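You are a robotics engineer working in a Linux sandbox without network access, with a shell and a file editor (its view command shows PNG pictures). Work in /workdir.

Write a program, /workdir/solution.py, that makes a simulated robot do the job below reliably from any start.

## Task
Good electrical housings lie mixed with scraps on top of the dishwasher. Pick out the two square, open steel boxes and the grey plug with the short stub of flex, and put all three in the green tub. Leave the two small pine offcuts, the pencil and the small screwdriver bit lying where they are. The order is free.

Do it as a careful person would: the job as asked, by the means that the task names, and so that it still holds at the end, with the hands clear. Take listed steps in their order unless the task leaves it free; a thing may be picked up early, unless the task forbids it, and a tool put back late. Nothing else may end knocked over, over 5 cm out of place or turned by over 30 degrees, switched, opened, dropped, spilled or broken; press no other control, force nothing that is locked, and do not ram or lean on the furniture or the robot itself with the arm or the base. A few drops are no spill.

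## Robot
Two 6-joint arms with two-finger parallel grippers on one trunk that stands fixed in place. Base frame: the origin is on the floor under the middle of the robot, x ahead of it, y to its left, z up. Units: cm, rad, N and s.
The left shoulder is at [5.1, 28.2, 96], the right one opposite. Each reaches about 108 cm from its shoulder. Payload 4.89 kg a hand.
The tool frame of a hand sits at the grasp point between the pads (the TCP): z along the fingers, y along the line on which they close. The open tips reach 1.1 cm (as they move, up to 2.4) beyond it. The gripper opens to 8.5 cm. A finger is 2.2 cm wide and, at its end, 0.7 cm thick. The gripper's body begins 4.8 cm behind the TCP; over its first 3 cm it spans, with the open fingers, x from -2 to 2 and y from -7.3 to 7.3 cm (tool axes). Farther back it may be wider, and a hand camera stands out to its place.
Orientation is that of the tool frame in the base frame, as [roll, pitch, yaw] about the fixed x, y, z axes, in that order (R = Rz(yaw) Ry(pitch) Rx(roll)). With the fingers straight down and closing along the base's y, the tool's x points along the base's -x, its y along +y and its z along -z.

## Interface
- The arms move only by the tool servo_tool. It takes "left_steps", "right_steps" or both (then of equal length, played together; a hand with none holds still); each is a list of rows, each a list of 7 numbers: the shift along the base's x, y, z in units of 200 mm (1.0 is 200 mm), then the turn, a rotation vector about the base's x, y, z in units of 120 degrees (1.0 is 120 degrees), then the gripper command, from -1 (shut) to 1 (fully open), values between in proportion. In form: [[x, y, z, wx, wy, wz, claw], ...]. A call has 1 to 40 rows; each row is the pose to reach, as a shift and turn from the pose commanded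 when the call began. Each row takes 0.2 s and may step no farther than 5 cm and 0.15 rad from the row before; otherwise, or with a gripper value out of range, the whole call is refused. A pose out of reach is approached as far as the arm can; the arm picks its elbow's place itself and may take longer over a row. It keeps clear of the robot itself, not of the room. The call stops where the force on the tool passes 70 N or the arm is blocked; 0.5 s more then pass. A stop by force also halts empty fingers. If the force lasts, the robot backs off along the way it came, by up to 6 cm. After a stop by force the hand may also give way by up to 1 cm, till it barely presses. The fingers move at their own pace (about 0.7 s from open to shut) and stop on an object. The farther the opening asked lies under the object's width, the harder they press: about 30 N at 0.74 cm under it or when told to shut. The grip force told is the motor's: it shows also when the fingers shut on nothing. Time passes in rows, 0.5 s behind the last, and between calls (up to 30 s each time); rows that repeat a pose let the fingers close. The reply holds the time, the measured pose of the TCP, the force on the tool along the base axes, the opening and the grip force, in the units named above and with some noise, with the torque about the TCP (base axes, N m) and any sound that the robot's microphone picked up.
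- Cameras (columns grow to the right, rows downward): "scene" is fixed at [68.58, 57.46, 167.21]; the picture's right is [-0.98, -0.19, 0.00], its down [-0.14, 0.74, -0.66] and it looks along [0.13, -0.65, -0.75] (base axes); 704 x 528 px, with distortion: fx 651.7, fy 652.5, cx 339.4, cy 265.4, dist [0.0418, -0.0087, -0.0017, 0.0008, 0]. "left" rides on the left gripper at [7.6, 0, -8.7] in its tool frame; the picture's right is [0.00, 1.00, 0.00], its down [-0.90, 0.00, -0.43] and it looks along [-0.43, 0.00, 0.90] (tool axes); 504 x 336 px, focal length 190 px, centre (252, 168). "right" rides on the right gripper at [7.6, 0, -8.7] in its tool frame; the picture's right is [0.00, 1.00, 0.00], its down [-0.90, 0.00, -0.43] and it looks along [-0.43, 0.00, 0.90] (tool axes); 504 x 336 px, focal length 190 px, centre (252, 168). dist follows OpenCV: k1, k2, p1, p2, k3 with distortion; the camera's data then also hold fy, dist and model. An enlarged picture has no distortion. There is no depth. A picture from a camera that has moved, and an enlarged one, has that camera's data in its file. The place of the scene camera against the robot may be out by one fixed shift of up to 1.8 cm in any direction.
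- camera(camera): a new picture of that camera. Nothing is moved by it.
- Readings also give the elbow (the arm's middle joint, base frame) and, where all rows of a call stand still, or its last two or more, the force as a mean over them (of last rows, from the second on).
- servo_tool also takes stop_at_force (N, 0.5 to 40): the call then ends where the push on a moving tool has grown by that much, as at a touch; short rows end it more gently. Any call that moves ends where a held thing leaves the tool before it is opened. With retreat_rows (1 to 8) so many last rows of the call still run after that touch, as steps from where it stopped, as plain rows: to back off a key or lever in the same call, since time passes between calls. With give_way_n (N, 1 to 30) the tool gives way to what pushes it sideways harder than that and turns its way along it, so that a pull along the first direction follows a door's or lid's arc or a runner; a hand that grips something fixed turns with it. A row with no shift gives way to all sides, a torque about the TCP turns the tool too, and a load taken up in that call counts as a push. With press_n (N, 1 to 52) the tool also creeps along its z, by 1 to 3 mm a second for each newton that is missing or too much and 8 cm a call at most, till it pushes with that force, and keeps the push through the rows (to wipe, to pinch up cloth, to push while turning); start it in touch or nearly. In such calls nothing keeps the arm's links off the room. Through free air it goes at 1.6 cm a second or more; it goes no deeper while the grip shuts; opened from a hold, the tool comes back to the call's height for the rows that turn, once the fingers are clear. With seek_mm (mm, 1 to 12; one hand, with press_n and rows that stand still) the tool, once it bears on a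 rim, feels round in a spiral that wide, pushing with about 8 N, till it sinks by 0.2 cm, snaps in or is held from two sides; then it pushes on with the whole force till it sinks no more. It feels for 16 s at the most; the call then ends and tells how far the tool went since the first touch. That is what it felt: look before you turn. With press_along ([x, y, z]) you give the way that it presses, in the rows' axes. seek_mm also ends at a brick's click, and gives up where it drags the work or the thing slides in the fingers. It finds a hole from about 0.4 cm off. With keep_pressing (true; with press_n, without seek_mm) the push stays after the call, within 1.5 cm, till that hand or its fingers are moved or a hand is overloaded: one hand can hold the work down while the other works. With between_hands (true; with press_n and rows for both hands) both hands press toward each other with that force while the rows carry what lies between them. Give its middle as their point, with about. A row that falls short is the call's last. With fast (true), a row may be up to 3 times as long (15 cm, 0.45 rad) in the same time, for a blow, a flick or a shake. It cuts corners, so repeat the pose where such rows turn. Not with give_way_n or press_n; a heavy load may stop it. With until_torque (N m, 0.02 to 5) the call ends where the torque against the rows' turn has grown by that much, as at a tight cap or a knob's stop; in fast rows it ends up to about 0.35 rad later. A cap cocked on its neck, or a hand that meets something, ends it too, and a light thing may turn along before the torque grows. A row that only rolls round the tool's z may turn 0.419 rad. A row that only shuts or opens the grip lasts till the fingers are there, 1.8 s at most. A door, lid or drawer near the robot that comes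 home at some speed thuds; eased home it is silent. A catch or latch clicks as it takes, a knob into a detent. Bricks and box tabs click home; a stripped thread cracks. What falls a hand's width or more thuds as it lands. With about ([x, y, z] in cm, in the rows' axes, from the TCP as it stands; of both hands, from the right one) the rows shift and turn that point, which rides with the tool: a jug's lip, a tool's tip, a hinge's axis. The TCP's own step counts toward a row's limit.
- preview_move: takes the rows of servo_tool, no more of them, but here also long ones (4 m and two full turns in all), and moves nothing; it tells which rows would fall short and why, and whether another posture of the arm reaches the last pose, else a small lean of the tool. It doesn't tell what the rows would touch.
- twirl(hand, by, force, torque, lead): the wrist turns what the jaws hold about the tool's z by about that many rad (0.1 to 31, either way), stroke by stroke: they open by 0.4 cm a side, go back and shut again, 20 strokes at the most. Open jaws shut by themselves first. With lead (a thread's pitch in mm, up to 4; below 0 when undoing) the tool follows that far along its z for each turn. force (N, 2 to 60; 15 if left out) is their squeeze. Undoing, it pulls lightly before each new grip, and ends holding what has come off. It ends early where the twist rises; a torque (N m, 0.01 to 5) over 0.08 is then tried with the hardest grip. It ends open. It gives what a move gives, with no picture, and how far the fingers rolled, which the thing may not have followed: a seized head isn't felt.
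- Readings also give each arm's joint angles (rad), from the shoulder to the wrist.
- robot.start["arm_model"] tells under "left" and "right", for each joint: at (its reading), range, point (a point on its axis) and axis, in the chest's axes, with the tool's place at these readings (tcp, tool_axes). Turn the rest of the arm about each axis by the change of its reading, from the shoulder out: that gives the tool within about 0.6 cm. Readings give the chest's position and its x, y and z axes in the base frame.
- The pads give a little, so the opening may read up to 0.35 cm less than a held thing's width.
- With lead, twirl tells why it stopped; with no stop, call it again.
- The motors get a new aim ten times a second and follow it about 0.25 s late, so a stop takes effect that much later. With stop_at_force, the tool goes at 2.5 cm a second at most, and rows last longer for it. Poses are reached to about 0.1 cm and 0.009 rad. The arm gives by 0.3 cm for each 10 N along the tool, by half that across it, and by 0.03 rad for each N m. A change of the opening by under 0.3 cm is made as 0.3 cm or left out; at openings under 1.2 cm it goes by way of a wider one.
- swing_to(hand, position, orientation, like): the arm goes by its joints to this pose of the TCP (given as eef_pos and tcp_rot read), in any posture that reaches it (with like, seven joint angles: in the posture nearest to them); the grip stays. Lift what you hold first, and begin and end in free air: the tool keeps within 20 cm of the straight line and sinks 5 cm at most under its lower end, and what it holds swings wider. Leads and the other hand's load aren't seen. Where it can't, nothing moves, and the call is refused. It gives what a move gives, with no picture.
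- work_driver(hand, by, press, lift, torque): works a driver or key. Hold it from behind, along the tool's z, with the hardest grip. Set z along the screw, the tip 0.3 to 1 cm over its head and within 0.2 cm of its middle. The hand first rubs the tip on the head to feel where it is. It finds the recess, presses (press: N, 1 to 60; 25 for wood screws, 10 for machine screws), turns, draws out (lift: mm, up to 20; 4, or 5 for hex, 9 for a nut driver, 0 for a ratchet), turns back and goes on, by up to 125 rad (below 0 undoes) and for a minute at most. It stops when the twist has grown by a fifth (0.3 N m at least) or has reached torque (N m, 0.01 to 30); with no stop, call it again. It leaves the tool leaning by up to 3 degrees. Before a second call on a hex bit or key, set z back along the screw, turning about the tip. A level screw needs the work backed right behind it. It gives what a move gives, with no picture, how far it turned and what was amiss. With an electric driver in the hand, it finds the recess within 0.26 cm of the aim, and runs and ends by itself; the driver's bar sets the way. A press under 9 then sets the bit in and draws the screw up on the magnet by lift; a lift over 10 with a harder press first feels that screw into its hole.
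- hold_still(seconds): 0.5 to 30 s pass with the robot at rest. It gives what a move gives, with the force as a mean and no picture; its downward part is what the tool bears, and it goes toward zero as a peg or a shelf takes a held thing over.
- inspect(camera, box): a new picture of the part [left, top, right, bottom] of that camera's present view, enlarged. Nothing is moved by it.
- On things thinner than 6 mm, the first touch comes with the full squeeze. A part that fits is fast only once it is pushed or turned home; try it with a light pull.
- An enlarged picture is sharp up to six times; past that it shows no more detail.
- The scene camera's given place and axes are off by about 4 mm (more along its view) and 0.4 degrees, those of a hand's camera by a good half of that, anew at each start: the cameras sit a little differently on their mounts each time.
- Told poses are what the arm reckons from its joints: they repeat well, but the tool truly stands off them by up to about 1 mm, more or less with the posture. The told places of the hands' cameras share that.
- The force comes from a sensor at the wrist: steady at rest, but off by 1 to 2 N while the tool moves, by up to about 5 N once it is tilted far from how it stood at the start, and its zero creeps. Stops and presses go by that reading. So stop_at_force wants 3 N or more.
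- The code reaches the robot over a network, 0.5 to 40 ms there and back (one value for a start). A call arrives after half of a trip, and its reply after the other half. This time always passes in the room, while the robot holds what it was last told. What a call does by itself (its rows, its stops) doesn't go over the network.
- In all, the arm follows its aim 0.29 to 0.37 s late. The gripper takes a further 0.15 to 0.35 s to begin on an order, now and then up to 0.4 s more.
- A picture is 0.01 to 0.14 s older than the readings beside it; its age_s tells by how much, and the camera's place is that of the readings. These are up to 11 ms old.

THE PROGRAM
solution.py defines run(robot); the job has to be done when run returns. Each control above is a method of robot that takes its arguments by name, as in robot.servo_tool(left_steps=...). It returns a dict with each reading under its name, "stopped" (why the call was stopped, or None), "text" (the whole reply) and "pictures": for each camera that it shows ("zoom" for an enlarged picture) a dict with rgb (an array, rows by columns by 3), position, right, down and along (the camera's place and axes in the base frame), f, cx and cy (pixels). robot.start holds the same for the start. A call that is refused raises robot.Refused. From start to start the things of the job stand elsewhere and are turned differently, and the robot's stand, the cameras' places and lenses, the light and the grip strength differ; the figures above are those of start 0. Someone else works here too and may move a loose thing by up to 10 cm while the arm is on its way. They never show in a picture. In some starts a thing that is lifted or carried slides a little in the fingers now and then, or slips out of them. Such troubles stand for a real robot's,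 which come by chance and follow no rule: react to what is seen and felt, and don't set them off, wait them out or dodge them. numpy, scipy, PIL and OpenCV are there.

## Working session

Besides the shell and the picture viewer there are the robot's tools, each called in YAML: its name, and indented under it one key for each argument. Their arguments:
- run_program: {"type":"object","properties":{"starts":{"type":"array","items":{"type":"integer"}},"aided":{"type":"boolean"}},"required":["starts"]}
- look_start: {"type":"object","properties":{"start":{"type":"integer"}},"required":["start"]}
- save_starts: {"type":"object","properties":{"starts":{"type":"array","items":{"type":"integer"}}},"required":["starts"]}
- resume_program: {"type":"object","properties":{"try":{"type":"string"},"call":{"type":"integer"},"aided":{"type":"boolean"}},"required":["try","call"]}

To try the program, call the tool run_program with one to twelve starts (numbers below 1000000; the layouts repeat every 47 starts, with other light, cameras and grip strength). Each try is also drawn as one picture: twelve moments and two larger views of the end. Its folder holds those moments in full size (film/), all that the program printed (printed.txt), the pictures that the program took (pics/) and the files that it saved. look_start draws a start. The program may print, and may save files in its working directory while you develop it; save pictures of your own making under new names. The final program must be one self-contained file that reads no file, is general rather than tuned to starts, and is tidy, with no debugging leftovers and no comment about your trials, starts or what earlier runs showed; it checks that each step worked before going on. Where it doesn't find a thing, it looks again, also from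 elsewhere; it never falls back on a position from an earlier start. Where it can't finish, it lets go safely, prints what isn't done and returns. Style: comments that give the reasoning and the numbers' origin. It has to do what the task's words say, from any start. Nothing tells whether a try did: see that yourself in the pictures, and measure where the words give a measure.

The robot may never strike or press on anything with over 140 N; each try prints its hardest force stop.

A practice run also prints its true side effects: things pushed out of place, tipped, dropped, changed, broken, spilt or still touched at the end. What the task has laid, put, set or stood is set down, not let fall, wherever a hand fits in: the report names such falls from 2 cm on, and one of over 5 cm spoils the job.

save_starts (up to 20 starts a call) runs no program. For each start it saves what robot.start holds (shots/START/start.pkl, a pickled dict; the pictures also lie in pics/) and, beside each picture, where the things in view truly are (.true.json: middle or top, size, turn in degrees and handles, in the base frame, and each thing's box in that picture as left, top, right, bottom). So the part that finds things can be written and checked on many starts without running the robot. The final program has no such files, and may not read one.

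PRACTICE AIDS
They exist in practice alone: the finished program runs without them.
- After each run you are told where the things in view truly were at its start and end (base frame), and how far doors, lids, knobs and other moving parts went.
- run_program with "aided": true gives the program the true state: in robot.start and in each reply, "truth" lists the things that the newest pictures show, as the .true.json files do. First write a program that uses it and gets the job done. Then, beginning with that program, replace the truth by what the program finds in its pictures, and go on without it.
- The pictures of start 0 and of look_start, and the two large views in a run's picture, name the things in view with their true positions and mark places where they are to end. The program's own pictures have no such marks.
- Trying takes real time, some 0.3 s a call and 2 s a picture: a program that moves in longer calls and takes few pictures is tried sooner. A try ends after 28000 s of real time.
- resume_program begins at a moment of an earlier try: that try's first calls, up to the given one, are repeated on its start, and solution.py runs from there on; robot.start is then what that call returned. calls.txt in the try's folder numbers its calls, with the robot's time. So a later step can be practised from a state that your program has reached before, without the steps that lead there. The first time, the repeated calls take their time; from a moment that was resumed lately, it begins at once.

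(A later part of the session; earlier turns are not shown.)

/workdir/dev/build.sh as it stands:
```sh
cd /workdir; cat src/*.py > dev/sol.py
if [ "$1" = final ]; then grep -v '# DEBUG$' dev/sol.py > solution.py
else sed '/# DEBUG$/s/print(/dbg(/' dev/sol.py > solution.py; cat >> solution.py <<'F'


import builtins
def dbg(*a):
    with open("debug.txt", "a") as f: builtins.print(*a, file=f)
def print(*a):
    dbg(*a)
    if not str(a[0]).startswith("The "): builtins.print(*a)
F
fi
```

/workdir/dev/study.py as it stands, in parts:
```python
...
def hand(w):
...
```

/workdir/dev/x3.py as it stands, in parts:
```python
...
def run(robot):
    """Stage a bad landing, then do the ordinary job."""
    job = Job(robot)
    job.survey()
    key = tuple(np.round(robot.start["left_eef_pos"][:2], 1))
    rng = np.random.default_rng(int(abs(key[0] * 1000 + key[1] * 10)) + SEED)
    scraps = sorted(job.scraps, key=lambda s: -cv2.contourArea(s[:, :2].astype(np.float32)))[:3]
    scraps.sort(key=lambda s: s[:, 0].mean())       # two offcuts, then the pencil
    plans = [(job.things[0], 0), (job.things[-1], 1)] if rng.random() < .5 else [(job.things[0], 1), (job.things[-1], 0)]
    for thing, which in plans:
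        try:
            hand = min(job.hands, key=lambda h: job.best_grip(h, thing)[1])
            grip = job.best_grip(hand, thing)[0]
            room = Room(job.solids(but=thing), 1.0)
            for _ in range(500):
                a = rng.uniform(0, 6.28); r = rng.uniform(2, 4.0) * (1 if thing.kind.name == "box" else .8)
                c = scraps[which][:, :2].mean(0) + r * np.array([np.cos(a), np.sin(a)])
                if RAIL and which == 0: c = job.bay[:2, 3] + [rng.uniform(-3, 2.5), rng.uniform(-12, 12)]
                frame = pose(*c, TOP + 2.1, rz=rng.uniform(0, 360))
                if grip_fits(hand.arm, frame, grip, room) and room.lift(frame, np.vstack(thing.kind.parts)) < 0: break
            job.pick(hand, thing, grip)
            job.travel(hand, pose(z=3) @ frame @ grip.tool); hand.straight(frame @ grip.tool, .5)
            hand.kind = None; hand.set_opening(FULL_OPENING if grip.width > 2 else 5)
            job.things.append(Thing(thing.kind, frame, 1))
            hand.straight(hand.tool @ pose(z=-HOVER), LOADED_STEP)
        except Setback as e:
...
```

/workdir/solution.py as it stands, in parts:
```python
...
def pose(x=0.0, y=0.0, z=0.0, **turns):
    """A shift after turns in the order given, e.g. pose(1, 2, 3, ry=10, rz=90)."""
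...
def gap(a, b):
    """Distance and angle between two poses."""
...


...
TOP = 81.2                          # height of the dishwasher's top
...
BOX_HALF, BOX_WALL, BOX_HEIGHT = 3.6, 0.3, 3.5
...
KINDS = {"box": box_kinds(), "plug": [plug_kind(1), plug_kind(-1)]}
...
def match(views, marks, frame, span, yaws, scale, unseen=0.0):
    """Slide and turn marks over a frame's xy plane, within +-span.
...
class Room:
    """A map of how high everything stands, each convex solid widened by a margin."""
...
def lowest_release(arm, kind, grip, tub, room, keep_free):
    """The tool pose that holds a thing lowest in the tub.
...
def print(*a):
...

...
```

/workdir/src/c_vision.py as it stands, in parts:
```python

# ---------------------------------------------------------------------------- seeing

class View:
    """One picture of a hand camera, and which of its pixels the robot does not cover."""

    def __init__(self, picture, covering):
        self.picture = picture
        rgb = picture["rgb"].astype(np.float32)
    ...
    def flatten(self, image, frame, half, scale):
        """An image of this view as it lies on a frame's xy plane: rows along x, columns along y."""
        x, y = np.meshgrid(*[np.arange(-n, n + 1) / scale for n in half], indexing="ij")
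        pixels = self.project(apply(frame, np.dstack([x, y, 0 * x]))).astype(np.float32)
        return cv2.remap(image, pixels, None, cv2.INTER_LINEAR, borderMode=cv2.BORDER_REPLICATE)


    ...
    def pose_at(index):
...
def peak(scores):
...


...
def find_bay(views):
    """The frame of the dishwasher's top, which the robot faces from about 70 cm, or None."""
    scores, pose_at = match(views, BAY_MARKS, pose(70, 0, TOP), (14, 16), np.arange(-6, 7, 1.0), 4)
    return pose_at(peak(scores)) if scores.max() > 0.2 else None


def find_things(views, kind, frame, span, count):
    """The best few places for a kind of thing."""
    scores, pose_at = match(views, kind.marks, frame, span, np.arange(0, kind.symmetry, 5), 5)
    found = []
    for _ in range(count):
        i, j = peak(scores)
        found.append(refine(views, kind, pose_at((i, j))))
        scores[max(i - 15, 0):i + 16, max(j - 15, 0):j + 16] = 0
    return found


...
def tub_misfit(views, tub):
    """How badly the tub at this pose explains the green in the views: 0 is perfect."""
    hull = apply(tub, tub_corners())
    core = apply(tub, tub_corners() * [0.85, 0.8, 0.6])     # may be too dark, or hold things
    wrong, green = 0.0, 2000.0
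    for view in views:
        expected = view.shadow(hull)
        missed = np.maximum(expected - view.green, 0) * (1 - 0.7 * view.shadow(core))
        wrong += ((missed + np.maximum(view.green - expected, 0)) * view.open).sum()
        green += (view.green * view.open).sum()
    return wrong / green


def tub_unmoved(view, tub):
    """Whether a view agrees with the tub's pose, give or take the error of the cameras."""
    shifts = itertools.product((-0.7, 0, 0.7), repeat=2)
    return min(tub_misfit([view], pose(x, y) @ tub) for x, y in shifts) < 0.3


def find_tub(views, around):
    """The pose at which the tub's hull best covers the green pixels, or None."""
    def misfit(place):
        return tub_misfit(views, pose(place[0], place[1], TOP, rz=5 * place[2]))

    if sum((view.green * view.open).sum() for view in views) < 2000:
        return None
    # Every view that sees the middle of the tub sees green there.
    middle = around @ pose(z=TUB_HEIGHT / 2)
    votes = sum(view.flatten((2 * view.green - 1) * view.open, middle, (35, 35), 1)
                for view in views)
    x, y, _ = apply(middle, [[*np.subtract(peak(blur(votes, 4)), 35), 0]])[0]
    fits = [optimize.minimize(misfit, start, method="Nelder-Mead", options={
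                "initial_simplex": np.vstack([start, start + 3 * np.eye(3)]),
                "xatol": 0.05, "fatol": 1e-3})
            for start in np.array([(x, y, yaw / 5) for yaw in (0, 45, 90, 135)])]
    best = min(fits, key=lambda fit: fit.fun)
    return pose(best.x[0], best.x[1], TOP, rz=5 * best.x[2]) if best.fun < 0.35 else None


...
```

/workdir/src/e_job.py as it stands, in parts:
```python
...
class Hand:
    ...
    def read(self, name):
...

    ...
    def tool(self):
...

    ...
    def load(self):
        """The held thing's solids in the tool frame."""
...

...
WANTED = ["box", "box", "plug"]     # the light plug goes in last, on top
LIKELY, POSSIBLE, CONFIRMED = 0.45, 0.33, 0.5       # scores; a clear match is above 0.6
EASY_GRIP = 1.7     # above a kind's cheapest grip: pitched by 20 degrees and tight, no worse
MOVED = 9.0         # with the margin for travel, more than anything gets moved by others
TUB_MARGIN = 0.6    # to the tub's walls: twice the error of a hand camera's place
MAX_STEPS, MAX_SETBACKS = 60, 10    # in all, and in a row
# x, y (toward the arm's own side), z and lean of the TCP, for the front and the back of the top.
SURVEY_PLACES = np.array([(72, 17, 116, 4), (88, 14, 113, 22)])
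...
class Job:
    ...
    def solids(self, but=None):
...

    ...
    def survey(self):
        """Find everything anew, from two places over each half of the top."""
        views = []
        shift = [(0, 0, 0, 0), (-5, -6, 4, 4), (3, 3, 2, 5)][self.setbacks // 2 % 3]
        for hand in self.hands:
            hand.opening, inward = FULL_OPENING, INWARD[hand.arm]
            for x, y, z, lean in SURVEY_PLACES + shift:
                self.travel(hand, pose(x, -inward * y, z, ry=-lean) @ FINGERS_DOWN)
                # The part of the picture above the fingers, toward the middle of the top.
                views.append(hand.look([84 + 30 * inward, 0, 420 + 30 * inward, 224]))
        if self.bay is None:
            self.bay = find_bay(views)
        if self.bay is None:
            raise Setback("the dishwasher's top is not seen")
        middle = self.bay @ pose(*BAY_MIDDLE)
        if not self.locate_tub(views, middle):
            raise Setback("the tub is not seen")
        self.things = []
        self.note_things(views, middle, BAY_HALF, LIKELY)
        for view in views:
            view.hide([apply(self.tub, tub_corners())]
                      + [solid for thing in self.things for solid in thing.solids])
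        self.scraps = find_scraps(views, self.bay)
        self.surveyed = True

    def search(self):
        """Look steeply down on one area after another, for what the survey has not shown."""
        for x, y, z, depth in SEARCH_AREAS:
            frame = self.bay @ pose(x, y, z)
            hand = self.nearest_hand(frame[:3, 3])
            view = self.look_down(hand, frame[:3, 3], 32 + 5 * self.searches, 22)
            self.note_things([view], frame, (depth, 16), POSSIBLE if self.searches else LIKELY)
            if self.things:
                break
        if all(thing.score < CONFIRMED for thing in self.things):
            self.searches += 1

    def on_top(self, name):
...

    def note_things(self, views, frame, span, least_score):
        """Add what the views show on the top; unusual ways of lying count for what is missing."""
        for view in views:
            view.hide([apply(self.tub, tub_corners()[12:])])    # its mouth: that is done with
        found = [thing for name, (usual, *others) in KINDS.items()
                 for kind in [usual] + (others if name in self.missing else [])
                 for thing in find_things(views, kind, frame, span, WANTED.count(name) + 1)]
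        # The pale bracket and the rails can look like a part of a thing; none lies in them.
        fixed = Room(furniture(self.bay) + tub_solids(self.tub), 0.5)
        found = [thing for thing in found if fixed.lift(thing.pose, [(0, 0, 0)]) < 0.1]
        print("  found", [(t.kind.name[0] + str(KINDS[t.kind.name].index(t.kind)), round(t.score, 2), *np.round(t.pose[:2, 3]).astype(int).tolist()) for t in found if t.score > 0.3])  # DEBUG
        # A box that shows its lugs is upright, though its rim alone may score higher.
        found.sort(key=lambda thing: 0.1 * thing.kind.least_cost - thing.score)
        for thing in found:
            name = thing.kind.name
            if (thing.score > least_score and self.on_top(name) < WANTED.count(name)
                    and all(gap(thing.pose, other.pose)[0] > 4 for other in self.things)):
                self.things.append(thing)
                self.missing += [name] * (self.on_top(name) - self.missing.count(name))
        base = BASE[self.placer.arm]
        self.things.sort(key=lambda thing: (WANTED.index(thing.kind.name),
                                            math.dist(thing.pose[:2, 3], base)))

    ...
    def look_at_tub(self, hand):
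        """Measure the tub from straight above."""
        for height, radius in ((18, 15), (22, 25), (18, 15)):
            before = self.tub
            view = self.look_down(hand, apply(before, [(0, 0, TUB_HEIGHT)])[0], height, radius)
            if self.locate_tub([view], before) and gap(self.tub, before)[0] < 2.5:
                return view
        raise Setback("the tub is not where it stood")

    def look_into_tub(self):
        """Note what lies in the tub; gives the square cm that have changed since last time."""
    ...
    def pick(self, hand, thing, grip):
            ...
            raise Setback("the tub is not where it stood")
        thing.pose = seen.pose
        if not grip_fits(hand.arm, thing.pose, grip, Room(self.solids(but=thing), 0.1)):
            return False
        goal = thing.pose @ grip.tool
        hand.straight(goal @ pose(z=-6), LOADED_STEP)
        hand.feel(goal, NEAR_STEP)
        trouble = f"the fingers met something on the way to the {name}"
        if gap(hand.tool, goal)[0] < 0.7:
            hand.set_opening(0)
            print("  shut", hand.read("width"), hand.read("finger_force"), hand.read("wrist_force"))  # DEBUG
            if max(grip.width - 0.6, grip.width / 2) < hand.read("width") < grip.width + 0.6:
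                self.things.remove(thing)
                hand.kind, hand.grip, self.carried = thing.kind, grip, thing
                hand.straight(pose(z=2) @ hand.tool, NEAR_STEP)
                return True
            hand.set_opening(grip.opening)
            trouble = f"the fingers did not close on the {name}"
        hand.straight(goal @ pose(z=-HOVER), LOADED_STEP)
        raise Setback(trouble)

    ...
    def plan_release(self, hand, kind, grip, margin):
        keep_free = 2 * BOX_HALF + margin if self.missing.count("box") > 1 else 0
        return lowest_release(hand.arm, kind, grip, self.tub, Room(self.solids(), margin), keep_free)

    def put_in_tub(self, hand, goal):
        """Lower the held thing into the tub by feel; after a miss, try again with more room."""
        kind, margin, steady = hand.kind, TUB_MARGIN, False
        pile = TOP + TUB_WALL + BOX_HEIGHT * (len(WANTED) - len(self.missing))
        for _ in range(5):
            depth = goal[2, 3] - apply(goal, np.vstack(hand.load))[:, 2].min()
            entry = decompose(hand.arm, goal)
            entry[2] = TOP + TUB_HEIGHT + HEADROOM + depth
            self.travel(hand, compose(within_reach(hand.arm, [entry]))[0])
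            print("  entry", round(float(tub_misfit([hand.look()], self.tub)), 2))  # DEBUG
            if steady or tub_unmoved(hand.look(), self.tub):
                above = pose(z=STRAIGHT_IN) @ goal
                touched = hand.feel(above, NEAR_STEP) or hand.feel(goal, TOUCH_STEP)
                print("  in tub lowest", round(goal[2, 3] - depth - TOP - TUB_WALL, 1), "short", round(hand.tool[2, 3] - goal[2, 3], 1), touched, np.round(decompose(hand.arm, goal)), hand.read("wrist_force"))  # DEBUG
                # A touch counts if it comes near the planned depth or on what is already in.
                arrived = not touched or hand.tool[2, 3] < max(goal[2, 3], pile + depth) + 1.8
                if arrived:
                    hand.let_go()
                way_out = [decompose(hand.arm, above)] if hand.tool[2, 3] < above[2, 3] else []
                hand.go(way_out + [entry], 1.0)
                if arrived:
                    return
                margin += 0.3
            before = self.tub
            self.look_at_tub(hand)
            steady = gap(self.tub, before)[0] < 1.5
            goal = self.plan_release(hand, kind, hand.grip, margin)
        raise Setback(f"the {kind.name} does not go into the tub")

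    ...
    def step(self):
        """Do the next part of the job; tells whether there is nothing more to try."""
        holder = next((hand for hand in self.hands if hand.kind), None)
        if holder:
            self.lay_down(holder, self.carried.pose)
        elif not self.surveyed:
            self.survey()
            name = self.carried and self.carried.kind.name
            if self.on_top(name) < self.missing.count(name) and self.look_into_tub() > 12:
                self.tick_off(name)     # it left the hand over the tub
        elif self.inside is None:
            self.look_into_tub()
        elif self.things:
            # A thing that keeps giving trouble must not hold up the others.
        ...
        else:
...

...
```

```bash
cd /workdir; for s in 49 53 57 60; do echo "== $s"; sed -n '/==== job/,$p' runs/022_start$s/debug.txt | cut -c1-200 | grep -E 'found \[\(|close|Look|shut|The ' | tail -32; done
```

```text
== 49
  close plug 0.91 [ 75.5 -14.4] [0.2 2. ] tub 0.0
  shut 5.12 22.6 [0.2, 0.0, 0.9]
Looking again, as the plug slipped from the left hand.
  found [('p0', 0.82, 79, -10), ('p1', 0.33, 79, -10)]
  close plug 0.88 [ 79.3 -10. ] [0.4 3. ] tub 0.13
  close plug 0.91 [79.3 -9.6] [0.4 2. ] tub 0.0
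  shut 5.0 22.9 [0.2, 0.0, 0.8]
  close plug 0.89 [72.4 -9.6] [0. 2.] tub 0.0
  shut 5.04 22.6 [-0.3, -0.1, 0.4]
Looking again, as the plug slipped from the left hand.
  found [('b2', 0.31, 71, -7), ('p0', 0.78, 72, -8), ('p1', 0.49, 72, -8)]
  close plug 0.88 [72.4 -8.1] [0.1 2. ] tub 0.0
  shut 5.04 22.3 [-0.1, -0.2, 3.1]
Looking again, as the plug slipped from the left hand.
  found [('p0', 0.76, 72, -10), ('p1', 0.53, 72, -10)]
  close plug 0.83 [72.4 -9.8] [0.5 5. ] tub 0.0
  shut 5.17 22.9 [-0.1, -0.6, 0.8]
The plug is in the tub.
  found [('b1', 0.36, 62, -25), ('b2', 0.51, 63, -23)]
  close box 0.5 [ 62.8 -21.6] [1.7 3. ] tub 0.0
  shut 0.0 18.3 [-0.9, -0.3, 0.1]
Looking again, as the fingers did not close on the box.
  found [('b1', 0.35, 62, -25), ('b2', 0.48, 63, -23)]
  close box 0.29 [ 62.8 -22.8] [0.5 1. ] tub 0.0
Looking again, as the box is not where it lay.
  found [('b1', 0.35, 62, -26), ('b2', 0.46, 62, -24)]
  close box 0.58 [ 62.4 -22.7] [1.1 1. ] tub 0.0
  shut 0.0 19.1 [-0.4, -0.2, 0.3]
Looking again, as the fingers did not close on the box.
  found [('b1', 0.36, 62, -26), ('b2', 0.43, 62, -24)]
  close box 0.44 [ 62.3 -24. ] [0.9 2. ] tub 0.0
Looking again, as the box is not where it lay.
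== 53
  close box 0.45 [ 62.8 -17.7] [0.8 0. ] tub 0.0
Looking again, as the box is not where it lay.
  found [('b2', 0.3, 90, 30)]
  found [('b1', 0.38, 62, -21), ('b2', 0.54, 63, -19)]
  close box 0.46 [ 62.5 -19.4] [1. 0.] tub 0.0
Looking again, as the box is not where it lay.
  found [('b2', 0.31, 69, 31)]
  found [('b1', 0.37, 62, -21), ('b1', 0.31, 68, 2), ('b2', 0.56, 62, -19)]
  close box 0.45 [ 62.1 -16.2] [2.3 4. ] tub 0.0
Looking again, as the box is not where it lay.
  found [('b2', 0.31, 90, 30), ('b2', 0.3, 72, 29)]
  found [('b0', 0.34, 69, 1), ('b1', 0.37, 62, -21), ('b1', 0.31, 68, 1), ('b2', 0.55, 63, -18)]
  close box 0.39 [ 62.5 -18.2] [0.4 0. ] tub 0.0
Looking again, as the box is not where it lay.
  found [('b2', 0.32, 69, 30)]
  found [('b2', 0.31, 90, 30), ('b2', 0.31, 71, 29)]
  found [('b1', 0.37, 62, -21), ('b2', 0.53, 63, -19)]
  close box 0.52 [ 62.8 -17.6] [0.9 0. ] tub 0.0
  shut 0.0 15.9 [1.3, 0.5, -0.4]
Looking again, as the fingers did not close on the box.
  found [('b2', 0.33, 90, 30)]
  found [('b1', 0.37, 62, -21), ('b2', 0.57, 63, -19)]
  close box 0.44 [ 62.5 -19.4] [1. 0.] tub 0.0
Looking again, as the box is not where it lay.
  found [('b2', 0.31, 90, 30)]
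  found [('b1', 0.38, 62, -21), ('b1', 0.3, 68, 2), ('b2', 0.56, 62, -19)]
  close box 0.47 [ 62.4 -16.5] [2.1 3. ] tub 0.0
Looking again, as the box is not where it lay.
  found [('b2', 0.32, 72, 29)]
  found [('b1', 0.37, 62, -21), ('b2', 0.54, 63, -19)]
  close box 0.37 [ 62.4 -18.2] [0.6 0. ] tub 0.0
Looking again, as the box is not where it lay.
== 57
  found [('b0', 0.79, 96, -22), ('b1', 0.77, 96, -22), ('b2', 0.32, 94, -19), ('p0', 0.87, 74, -16), ('p1', 0.48, 74, -16)]
  close box 0.93 [ 96.  -21.8] [0. 0.] tub 0.0
  shut 0.29 28.7 [-0.1, -0.7, 0.3]
  close box 0.87 [74.9 14.8] [0.1 0. ] tub 0.15
  shut 0.0 26.0 [-0.4, -0.4, 1.6]
Looking again, as the fingers did not close on the box.
  found [('b0', 0.9, 79, 21), ('b1', 0.86, 79, 21), ('b2', 0.46, 78, 19), ('p0', 0.87, 74, -16), ('p1', 0.46, 74, -16), ('p1', 0.31, 79, 22)]
  close box 0.84 [78.8 21.3] [0.4 1. ] tub 0.19
  shut 0.29 28.4 [0.2, 0.5, 0.9]
The box is in the tub.
  close plug 0.88 [ 74.2 -16.3] [0.1 0. ] tub 0.0
  shut 4.99 33.3 [-0.5, 0.2, 1.1]
The plug is in the tub.
  found [('b0', 0.9, 65, -9), ('b1', 0.85, 65, -9), ('b1', 0.36, 63, -25), ('b1', 0.34, 63, -15), ('b2', 0.46, 63, -16), ('b2', 0.38, 64, -11), ('b2', 0.5, 62, -23), ('p0', 0.33, 66, -9)]
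  close box 0.88 [64.1 -7.9] [0.9 2. ] tub 0.03
  shut 0.29 27.8 [-0.1, 0.1, 1.0]
The box is in the tub.
  close box 0.51 [ 62.7 -22.8] [0.6 4. ] tub 0.0
  shut 0.0 25.8 [-0.2, 0.2, 0.4]
Looking again, as the fingers did not close on the box.
  found [('b1', 0.36, 63, -25), ('b2', 0.49, 62, -23)]
  close box 0.42 [ 62.5 -24. ] [0.9 0. ] tub 0.0
Looking again, as the box is not where it lay.
  found [('b2', 0.3, 69, 23)]
  found [('b2', 0.32, 110, -30)]
  found [('b1', 0.36, 63, -26), ('b2', 0.43, 62, -24)]
  close box 0.52 [ 62.5 -22.9] [0.8 1. ] tub 0.0
  shut 0.0 26.5 [0.0, 0.2, 0.3]
Looking again, as the fingers did not close on the box.
  found [('b1', 0.37, 63, -26), ('b2', 0.5, 63, -24)]
  close box 0.48 [ 63.1 -21.6] [2. 4.] tub 0.0
Looking again, as the box is not where it lay.
== 60
  found [('p0', 0.81, 77, -16), ('p1', 0.41, 77, -16)]
  close plug 0.93 [ 77.1 -16.6] [0.1 0. ] tub 0.0
  shut 5.04 29.2 [-0.1, 0.7, 0.2]
The plug is in the tub.
  found [('b2', 0.32, 93, 24), ('p0', 0.34, 93, 26)]
  found [('b2', 0.32, 90, 25)]
  found [('b0', 0.92, 63, -10), ('b1', 0.88, 63, -10), ('b1', 0.39, 63, -17), ('b1', 0.34, 63, -26), ('b2', 0.47, 62, -24), ('b2', 0.39, 63, -10), ('b2', 0.37, 63, -16), ('p0', 0.33, 64, -11)]
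  close box 0.92 [62.4 -9.4] [1.3 2. ] tub 0.0
  shut 0.29 24.3 [-0.4, -0.3, -0.3]
Looking again, as the box slipped from the left hand.
  found [('b2', 0.31, 93, 24), ('p0', 0.35, 93, 26)]
  found [('b2', 0.32, 89, 25)]
  found [('b0', 0.75, 66, -8), ('b1', 0.68, 66, -8), ('b1', 0.33, 63, -15), ('b1', 0.34, 63, -26), ('b2', 0.47, 64, -24), ('b2', 0.36, 64, -10), ('p0', 0.36, 66, -8)]
  close box 0.9 [65.4 -7.1] [1.3 1. ] tub 0.0
  shut 0.29 24.7 [0.4, 0.0, -0.1]
The box is in the tub.
  close box 0.48 [ 63.  -21.8] [1.9 2. ] tub 0.0
Looking again, as the box is not where it lay.
  found [('b2', 0.32, 93, 24), ('p0', 0.34, 93, 26)]
  found [('b2', 0.3, 89, 25)]
  found [('b1', 0.34, 63, -26), ('b2', 0.46, 62, -24)]
  close box 0.37 [ 62.3 -22.7] [0.8 0. ] tub 0.0
Looking again, as the box is not where it lay.
  found [('b2', 0.31, 90, 25)]
  found [('b1', 0.35, 63, -26), ('b2', 0.45, 64, -24)]
  close box 0.48 [ 63.1 -21.7] [2. 2.] tub 0.0
Looking again, as the box is not where it lay.
  found [('b2', 0.32, 90, 26)]
  found [('b1', 0.35, 63, -26), ('b1', 0.31, 69, -6), ('b2', 0.48, 62, -24)]
  close box 0.54 [ 62.3 -26.5] [2.6 0. ] tub 0.0
  shut 0.0 23.6 [0.1, -0.4, -1.0]
Looking again, as the fingers did not close on the box.
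```

View /workdir/runs/022_start53/film.png

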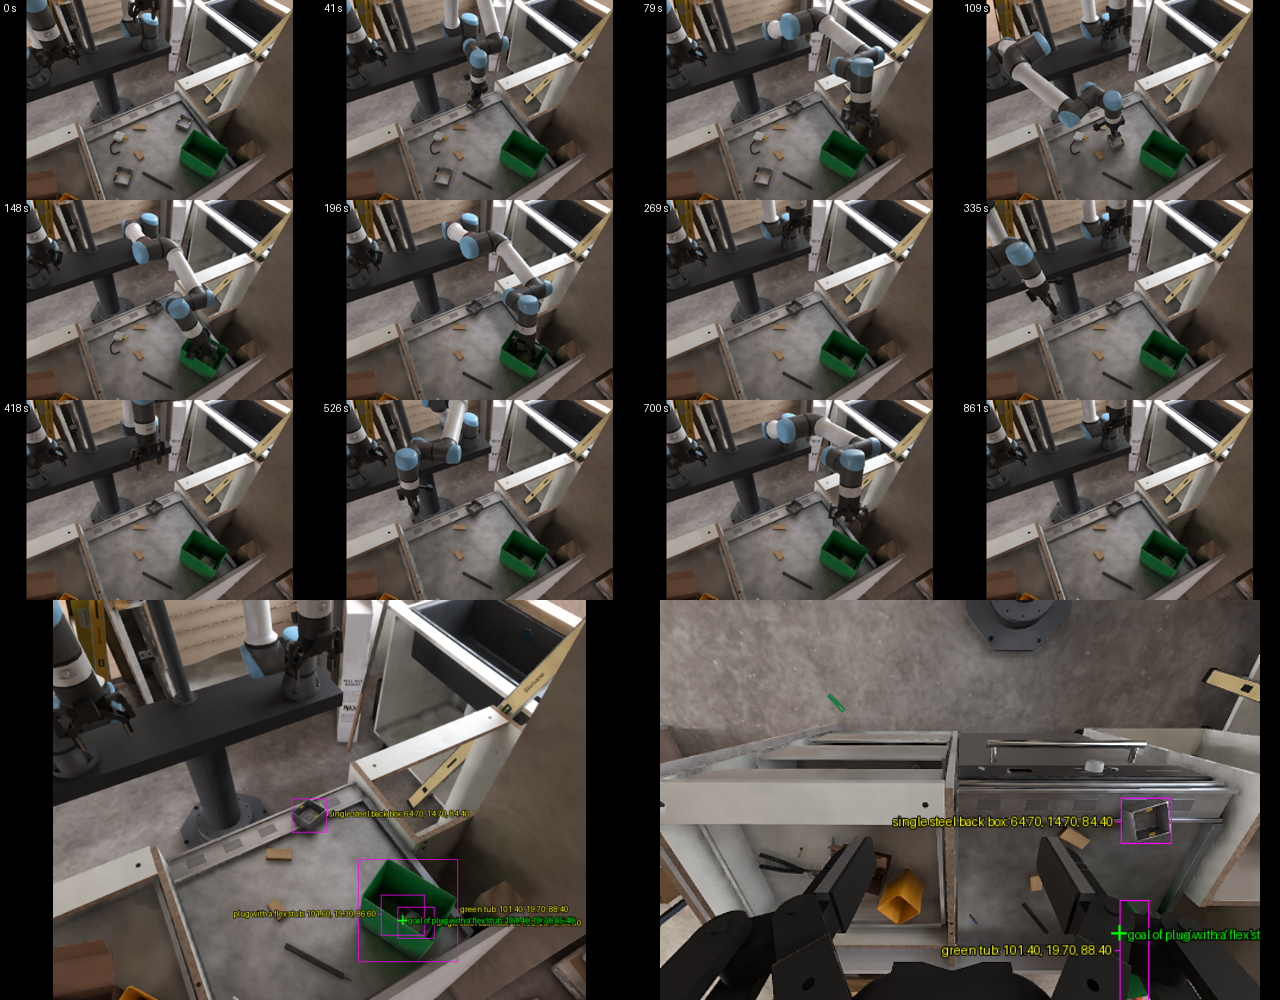

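```bash
cd /workdir; python - <<'F'
p='src/e_job.py'; s=open(p).read()
def rep(a,b):
    global s
    assert s.count(a)==1,a
    s=s.replace(a,b)
rep('''LIKELY, POSSIBLE, CONFIRMED = 0.45, 0.33, 0.5       # scores; a clear match is above 0.6
''','''# Scores of a match.  A thing in plain view gives 0.7 to 0.9, and 0.5 in dim light or half
# hidden; the bare top gives 0.3, and the dark patches on the front rail up to 0.6.
CLEAR, CONFIRMED, LIKELY, POSSIBLE = 0.65, 0.5, 0.45, 0.33
''')
rep('''            self.note_things([view], frame, (depth, 16), POSSIBLE if self.searches else LIKELY)
''','''            least_score = POSSIBLE if self.searches else LIKELY
            self.note_things([view], frame, (depth, 16), CLEAR if z else least_score)
''')
rep('all(thing.score < CONFIRMED for thing in self.things)','all(thing.score < CLEAR for thing in self.things)')
rep('''            if (thing.score > least_score and self.on_top(name) < WANTED.count(name)
''','''            expected = WANTED if thing.kind is KINDS[name][0] else self.missing
            if (thing.score > least_score and self.on_top(name) < expected.count(name)
''')
open(p,'w').write(s)
F
bash dev/build.sh; printf '\nSEED, RAIL = 0, True\n' >> solution.py; sed 's/rng.uniform(-3, 2.5)/rng.uniform(-4, 1.0)/; s/^    for thing, which in plans:/    for thing, which in [p for p in plans if p[1] == 0]:/' dev/x3.py >> solution.py; python -c "import ast;ast.parse(open('solution.py').read())"
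```

```text
(no output)
```

run_program:
  starts: [49,53,57,98,61,62]
  aided: true

```text
start 49: the program ran to its end; ended at 420 s after 172 calls; force stops 0; side effects: none; picture: runs/023_start49/film.png
truly, at the start (base frame, cm): single steel back box middle [78.2, 21.2, 82.9], turned 21.0 degrees; green tub middle [99.7, 15.9, 88.4], turned 29.0 degrees; single steel back box middle [99.2, -13.2, 82.9], turned -13.0 degrees; plug with a flex stub middle [71.4, -12.3, 82.4], turned -147.0 degrees
truly, at the end (base frame, cm): single steel back box middle [103.0, 17.1, 83.3], turned 117.0 degrees; green tub middle [99.6, 15.9, 88.4], turned 29.0 degrees; single steel back box middle [95.5, 14.5, 87.0], turned 121.0 degrees; plug with a flex stub middle [97.3, 15.1, 85.1], turned -64.0 degrees
truly, parts that move: built-in dishwasher power button slides from 0 (shut) to 2 (open) mm: -0 at the start, -0 to -0 on the way, -0 at the end; built-in dishwasher program dial turns from 0 (shut) to 240 (open) degrees: 0 at the start, 0 to 0 on the way, 0 at the end; built-in dishwasher start button slides from 0 (shut) to 2 (open) mm: -0 at the start, -0 to -0 on the way, -0 at the end; built-in dishwasher door turns from 0 (shut) to 88 (open) degrees: -0 at the start, -0 to -0 on the way, -0 at the end
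staging: the box slipped from the left hand
staged []
Looking again, as the box slipped from the right hand.
Looking again, as the tub is not where it stood.
Looking again, as the fingers did not close on the box.
Looking again, as the box slipped from the left hand.
Both boxes and the plug are in the tub.

start 53: the program ran to its end; ended at 346 s after 135 calls; force stops 0; side effects: none; picture: runs/023_start53/film.png
truly, at the start (base frame, cm): single steel back box middle [80.3, 24.9, 82.9], turned -146.0 degrees; green tub middle [101.4, 19.7, 88.4], turned 26.0 degrees; single steel back box middle [91.1, -15.7, 82.9], turned -131.0 degrees; plug with a flex stub middle [74.3, -12.1, 82.4], turned 43.0 degrees
truly, at the end (base frame, cm): single steel back box middle [100.6, 19.2, 88.3], turned 107.0 degrees; green tub middle [101.4, 19.7, 88.4], turned 26.0 degrees; single steel back box middle [104.7, 20.9, 83.3], turned 114.0 degrees; plug with a flex stub middle [101.2, 18.9, 85.7], turned -71.0 degrees
truly, parts that move: built-in dishwasher program dial turns from 0 (shut) to 240 (open) degrees: 0 at the start, 0 to 0 on the way, 0 at the end; built-in dishwasher door turns from 0 (shut) to 88 (open) degrees: -0 at the start, -0 to -0 on the way, -0 at the end; built-in dishwasher power button slides from 0 (shut) to 2 (open) mm: -0 at the start, -0 to -0 on the way, -0 at the end
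staged [('single', [64.6, 14.7, 84.4], 9)]
Both boxes and the plug are in the tub.

start 57: the program ran to its end; ended at 287 s after 109 calls; force stops 0; side effects: none; picture: runs/023_start57/film.png
truly, at the start (base frame, cm): single steel back box middle [76.4, 20.5, 82.9], turned -94.0 degrees; green tub middle [90.5, 12.9, 88.4], turned 94.0 degrees; single steel back box middle [95.9, -22.1, 82.9], turned 112.0 degrees; plug with a flex stub middle [76.9, -14.1, 82.4], turned 113.0 degrees
truly, at the end (base frame, cm): single steel back box middle [90.6, 8.5, 83.3], turned 5.0 degrees; green tub middle [90.5, 12.8, 88.4], turned 95.0 degrees; single steel back box middle [89.3, 16.1, 83.3], turned 7.0 degrees; plug with a flex stub middle [91.1, 12.5, 87.8], turned 171.0 degrees
truly, parts that move: built-in dishwasher program dial turns from 0 (shut) to 240 (open) degrees: 0 at the start, 0 to 0 on the way, 0 at the end; top peninsula drawer slides from 0 (shut) to 400 (open) mm: 0 at the start, 0 to 0 on the way, 0 at the end; built-in dishwasher door turns from 0 (shut) to 88 (open) degrees: -0 at the start, -0 to -0 on the way, -0 at the end
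staging: the fingers did not close on the box
staged []
Both boxes and the plug are in the tub.

start 98: the program ran to its end; ended at 413 s after 160 calls; force stops 0; side effects: none; picture: runs/023_start98/film.png
truly, at the start (base frame, cm): single steel back box middle [85.9, 15.6, 82.9], turned 160.0 degrees; green tub middle [104.1, 16.8, 88.4], turned 174.0 degrees; single steel back box middle [94.2, -13.3, 82.9], turned -177.0 degrees; plug with a flex stub middle [79.1, -17.1, 82.4], turned -21.0 degrees
truly, at the end (base frame, cm): single steel back box middle [102.3, 15.6, 85.7], turned 158.0 degrees; green tub middle [104.4, 16.5, 88.4], turned 175.0 degrees; single steel back box middle [108.2, 15.4, 83.3], turned 83.0 degrees; plug with a flex stub middle [105.1, 17.2, 84.5], turned -122.0 degrees
truly, parts that move: built-in dishwasher program dial turns from 0 (shut) to 240 (open) degrees: 0 at the start, 0 to 0 on the way, 0 at the end; built-in dishwasher door turns from 0 (shut) to 88 (open) degrees: -0 at the start, -0 to -0 on the way, -0 at the end; built-in dishwasher power button slides from 0 (shut) to 2 (open) mm: -0 at the start, -0 to -0 on the way, -0 at the end
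staged [('single', [62.8, 9.7, 84.5], 0)]
Looking again, as the box slipped from the left hand.
Looking again, as the box slipped from the left hand.
Both boxes and the plug are in the tub.

start 61: the program ran to its end; ended at 273 s after 108 calls; force stops 0; side effects: none; picture: runs/023_start61/film.png
truly, at the start (base frame, cm): single steel back box middle [80.3, 3.2, 82.9], turned -20.0 degrees; green tub middle [95.0, 10.9, 88.4], turned 0.0 degrees; single steel back box middle [91.4, -15.1, 82.9], turned -119.0 degrees; plug with a flex stub middle [75.8, -17.8, 82.4], turned 52.0 degrees
truly, at the end (base frame, cm): green tub middle [95.0, 10.9, 88.4], turned 0.0 degrees; single steel back box middle [92.8, 11.1, 86.8], turned 90.0 degrees; plug with a flex stub middle [92.8, 10.3, 89.7], turned -85.0 degrees
truly, parts that move: built-in dishwasher program dial turns from 0 (shut) to 240 (open) degrees: 0 at the start, 0 to 0 on the way, 0 at the end; built-in dishwasher door turns from 0 (shut) to 88 (open) degrees: -0 at the start, -0 to -0 on the way, -0 at the end
staging: the plug slipped from the right hand
staged []
Both boxes and the plug are in the tub.

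start 62: the program ran to its end; ended at 289 s after 109 calls; force stops 0; side effects: none; picture: runs/023_start62/film.png
truly, at the start (base frame, cm): single steel back box middle [79.4, 22.4, 82.9], turned -97.0 degrees; green tub middle [100.0, 16.4, 88.4], turned 0.0 degrees; single steel back box middle [95.5, -20.9, 82.9], turned 42.0 degrees; plug with a flex stub middle [76.5, -15.3, 82.4], turned -49.0 degrees
truly, at the end (base frame, cm): single steel back box middle [103.7, 16.2, 83.3], turned 88.0 degrees; green tub middle [100.0, 16.4, 88.4], turned 0.0 degrees; single steel back box middle [96.2, 17.0, 83.3], turned -93.0 degrees; plug with a flex stub middle [100.0, 17.4, 85.1], turned -116.0 degrees
truly, parts that move: built-in dishwasher program dial turns from 0 (shut) to 240 (open) degrees: 0 at the start, 0 to 0 on the way, 0 at the end; built-in dishwasher door turns from 0 (shut) to 88 (open) degrees: -0 at the start, -0 to -0 on the way, -0 at the end
staging: the fingers did not close on the box
staged []
Both boxes and the plug are in the tub.
```

```bash
cd /workdir; python - <<'F'
def edit(p, pairs):
    s=open(p).read()
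    for a,b in pairs:
        assert s.count(a)==1,a
        s=s.replace(a,b)
    open(p,'w').write(s)

edit('src/c_vision.py',[
('''# ---------------------------------------------------------------------------- seeing

''','''# ---------------------------------------------------------------------------- seeing

LEAST_GREEN = 2000  # pixels; the tub in plain view covers several times as many
TUB_FITS = 0.3      # a misfit; shade and contents leave up to 0.25 even at the true pose


'''),
("    wrong, green = 0.0, 2000.0\n","    wrong, green = 0.0, LEAST_GREEN     # so that a sliver of the tub decides nothing\n"),
("for x, y in shifts) < 0.3\n","for x, y in shifts) < TUB_FITS\n"),
("for view in views) < 2000:","for view in views) < LEAST_GREEN:"),
("    return pose(best.x[0], best.x[1], TOP, rz=5 * best.x[2]) if best.fun < 0.35 else None\n",
 "    x, y, yaw = best.x * [1, 1, 5]\n    return pose(x, y, TOP, rz=yaw) if best.fun < TUB_FITS + 0.05 else None\n"),
('''    def misfit(place):
''','''    def misfit(place):      # 5 degrees move the tub's corners about as far as 1 cm does
'''),
('''    return pose_at(peak(scores)) if scores.max() > 0.2 else None
''','''    return pose_at(peak(scores)) if scores.max() > 0.2 else None    # five times the least score
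'''),
('''        scores[max(i - 15, 0):i + 16, max(j - 15, 0):j + 16] = 0
''','''        scores[max(i - 15, 0):i + 16, max(j - 15, 0):j + 16] = 0    # no two lie within 3 cm
'''),
('''    """An image of this view as it lies on a frame's xy plane: rows along x, columns along y."""
'''.replace('    """','        """',1),'''        """An image of this view laid on a frame's xy plane: rows along x, columns along y."""
'''),
])
edit('src/e_job.py',[
('''MAX_STEPS, MAX_SETBACKS = 60, 10    # in all, and in a row
''','''NEW_IN_TUB = 12.0   # square cm: half the face of the plug, the smallest of the three
WIDTH_SLACK = 0.6   # of a grip: the pads give by up to 0.35 cm, and a thing may sit askew
DEPTH_SLACK = 0.7   # fingers that stop this short still have over a centimetre of the thing
MAX_STEPS, MAX_SETBACKS = 60, 10    # in all, and in a row
'''),
("if gap(hand.tool, goal)[0] < 0.7:","if gap(hand.tool, goal)[0] < DEPTH_SLACK:"),
("            if max(grip.width - 0.6, grip.width / 2) < hand.read(\"width\") < grip.width + 0.6:\n",
 "            narrowest = max(grip.width - WIDTH_SLACK, grip.width / 2)\n            if narrowest < hand.read(\"width\") < grip.width + WIDTH_SLACK:\n"),
('''            name = self.carried and self.carried.kind.name
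            if self.on_top(name) < self.missing.count(name) and self.look_into_tub() > 12:
''','''            name = self.carried and self.carried.kind.name
            if self.on_top(name) < self.missing.count(name) and self.look_into_tub() > NEW_IN_TUB:
'''),
('''        keep_free = 2 * BOX_HALF + margin if self.missing.count("box") > 1 else 0
        return lowest_release(hand.arm, kind, grip, self.tub, Room(self.solids(), margin), keep_free)
''','''        """Where to let go in the tub; the first box leaves room on the floor for the second."""
        keep_free = 2 * BOX_HALF + margin if self.missing.count("box") > 1 else 0
        room = Room(self.solids(), margin)
        return lowest_release(hand.arm, kind, grip, self.tub, room, keep_free)
'''),
('''                # A touch counts if it comes near the planned depth or on what is already in.
                arrived = not touched or hand.tool[2, 3] < max(goal[2, 3], pile + depth) + 1.8
''','''                # A touch counts if it comes within half a box's height of the planned depth or
                # of what is already in; higher up it is the tub's rim or wall.
                highest = max(goal[2, 3], pile + depth) + BOX_HEIGHT / 2
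                arrived = not touched or hand.tool[2, 3] < highest
'''),
('''        shift = [(0, 0, 0, 0), (-5, -6, 4, 4), (3, 3, 2, 5)][self.setbacks // 2 % 3]
''','''        # While setbacks go on, every other survey is made from other places.
        shift = [(0, 0, 0, 0), (-5, -6, 4, 4), (3, 3, 2, 5)][self.setbacks // 2 % 3]
'''),
('''        """Measure the tub from straight above."""
''','''        """Measure the tub from straight above; if it has moved, also from higher up."""
'''),
])
F
bash dev/build.sh final; python -m pyflakes solution.py; awk 'length>100{print FILENAME": "FNR": "length}' solution.py; grep -n -i -E 'debug|dbg|trial run|start [0-9]|truth|open\(' solution.py; python - <<'F'
import re,ast,pickle,numpy as np
s=open('/workdir/solution.py').read(); t=ast.parse(s)
names=set()
for n in ast.walk(t):
    if isinstance(n,(ast.FunctionDef,ast.ClassDef)): names.add(n.name)
    if isinstance(n,ast.Name) and isinstance(n.ctx,ast.Store): names.add(n.id)
print([n for n in names if len(re.findall(r'\b'+n+r'\b',s))<2])
b=pickle.load(open('/workdir/dev/bays.pkl','rb')); v=list(b.values()) if isinstance(b,dict) else b
a=np.array([[T[0,3],T[1,3],np.degrees(np.arctan2(T[1,0],T[0,0]))] for T in v]); print(a.min(0),a.max(0))
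F
cat runs/01[78]*/debug.txt runs/02*/debug.txt | grep -E '^  (entry|tub )' | awk '{print $1, $NF}' | sort -k1,1 -k2,2n | awk '{a[$1]=a[$1]" "$2; n[$1]++} END{for(k in a){m=split(a[k],x," "); printf "%s n=%d:",k,m; for(i=m-14;i<=m;i++)printf " %s",x[i]; print ""}}'
```

```text
['run']
[66.5 -6.5  0. ] [71.5  3.5  0. ]
tub n=336: 0.17 0.17 0.17 0.18 0.18 0.18 0.18 0.18 0.19 0.19 0.2 0.2 0.21 0.21 0.22
entry n=107: 0.17 0.17 0.18 0.19 0.19 0.19 0.19 0.22 0.22 0.23 0.24 0.24 0.24 0.24 0.31
python3.13: No module named pyflakes
```

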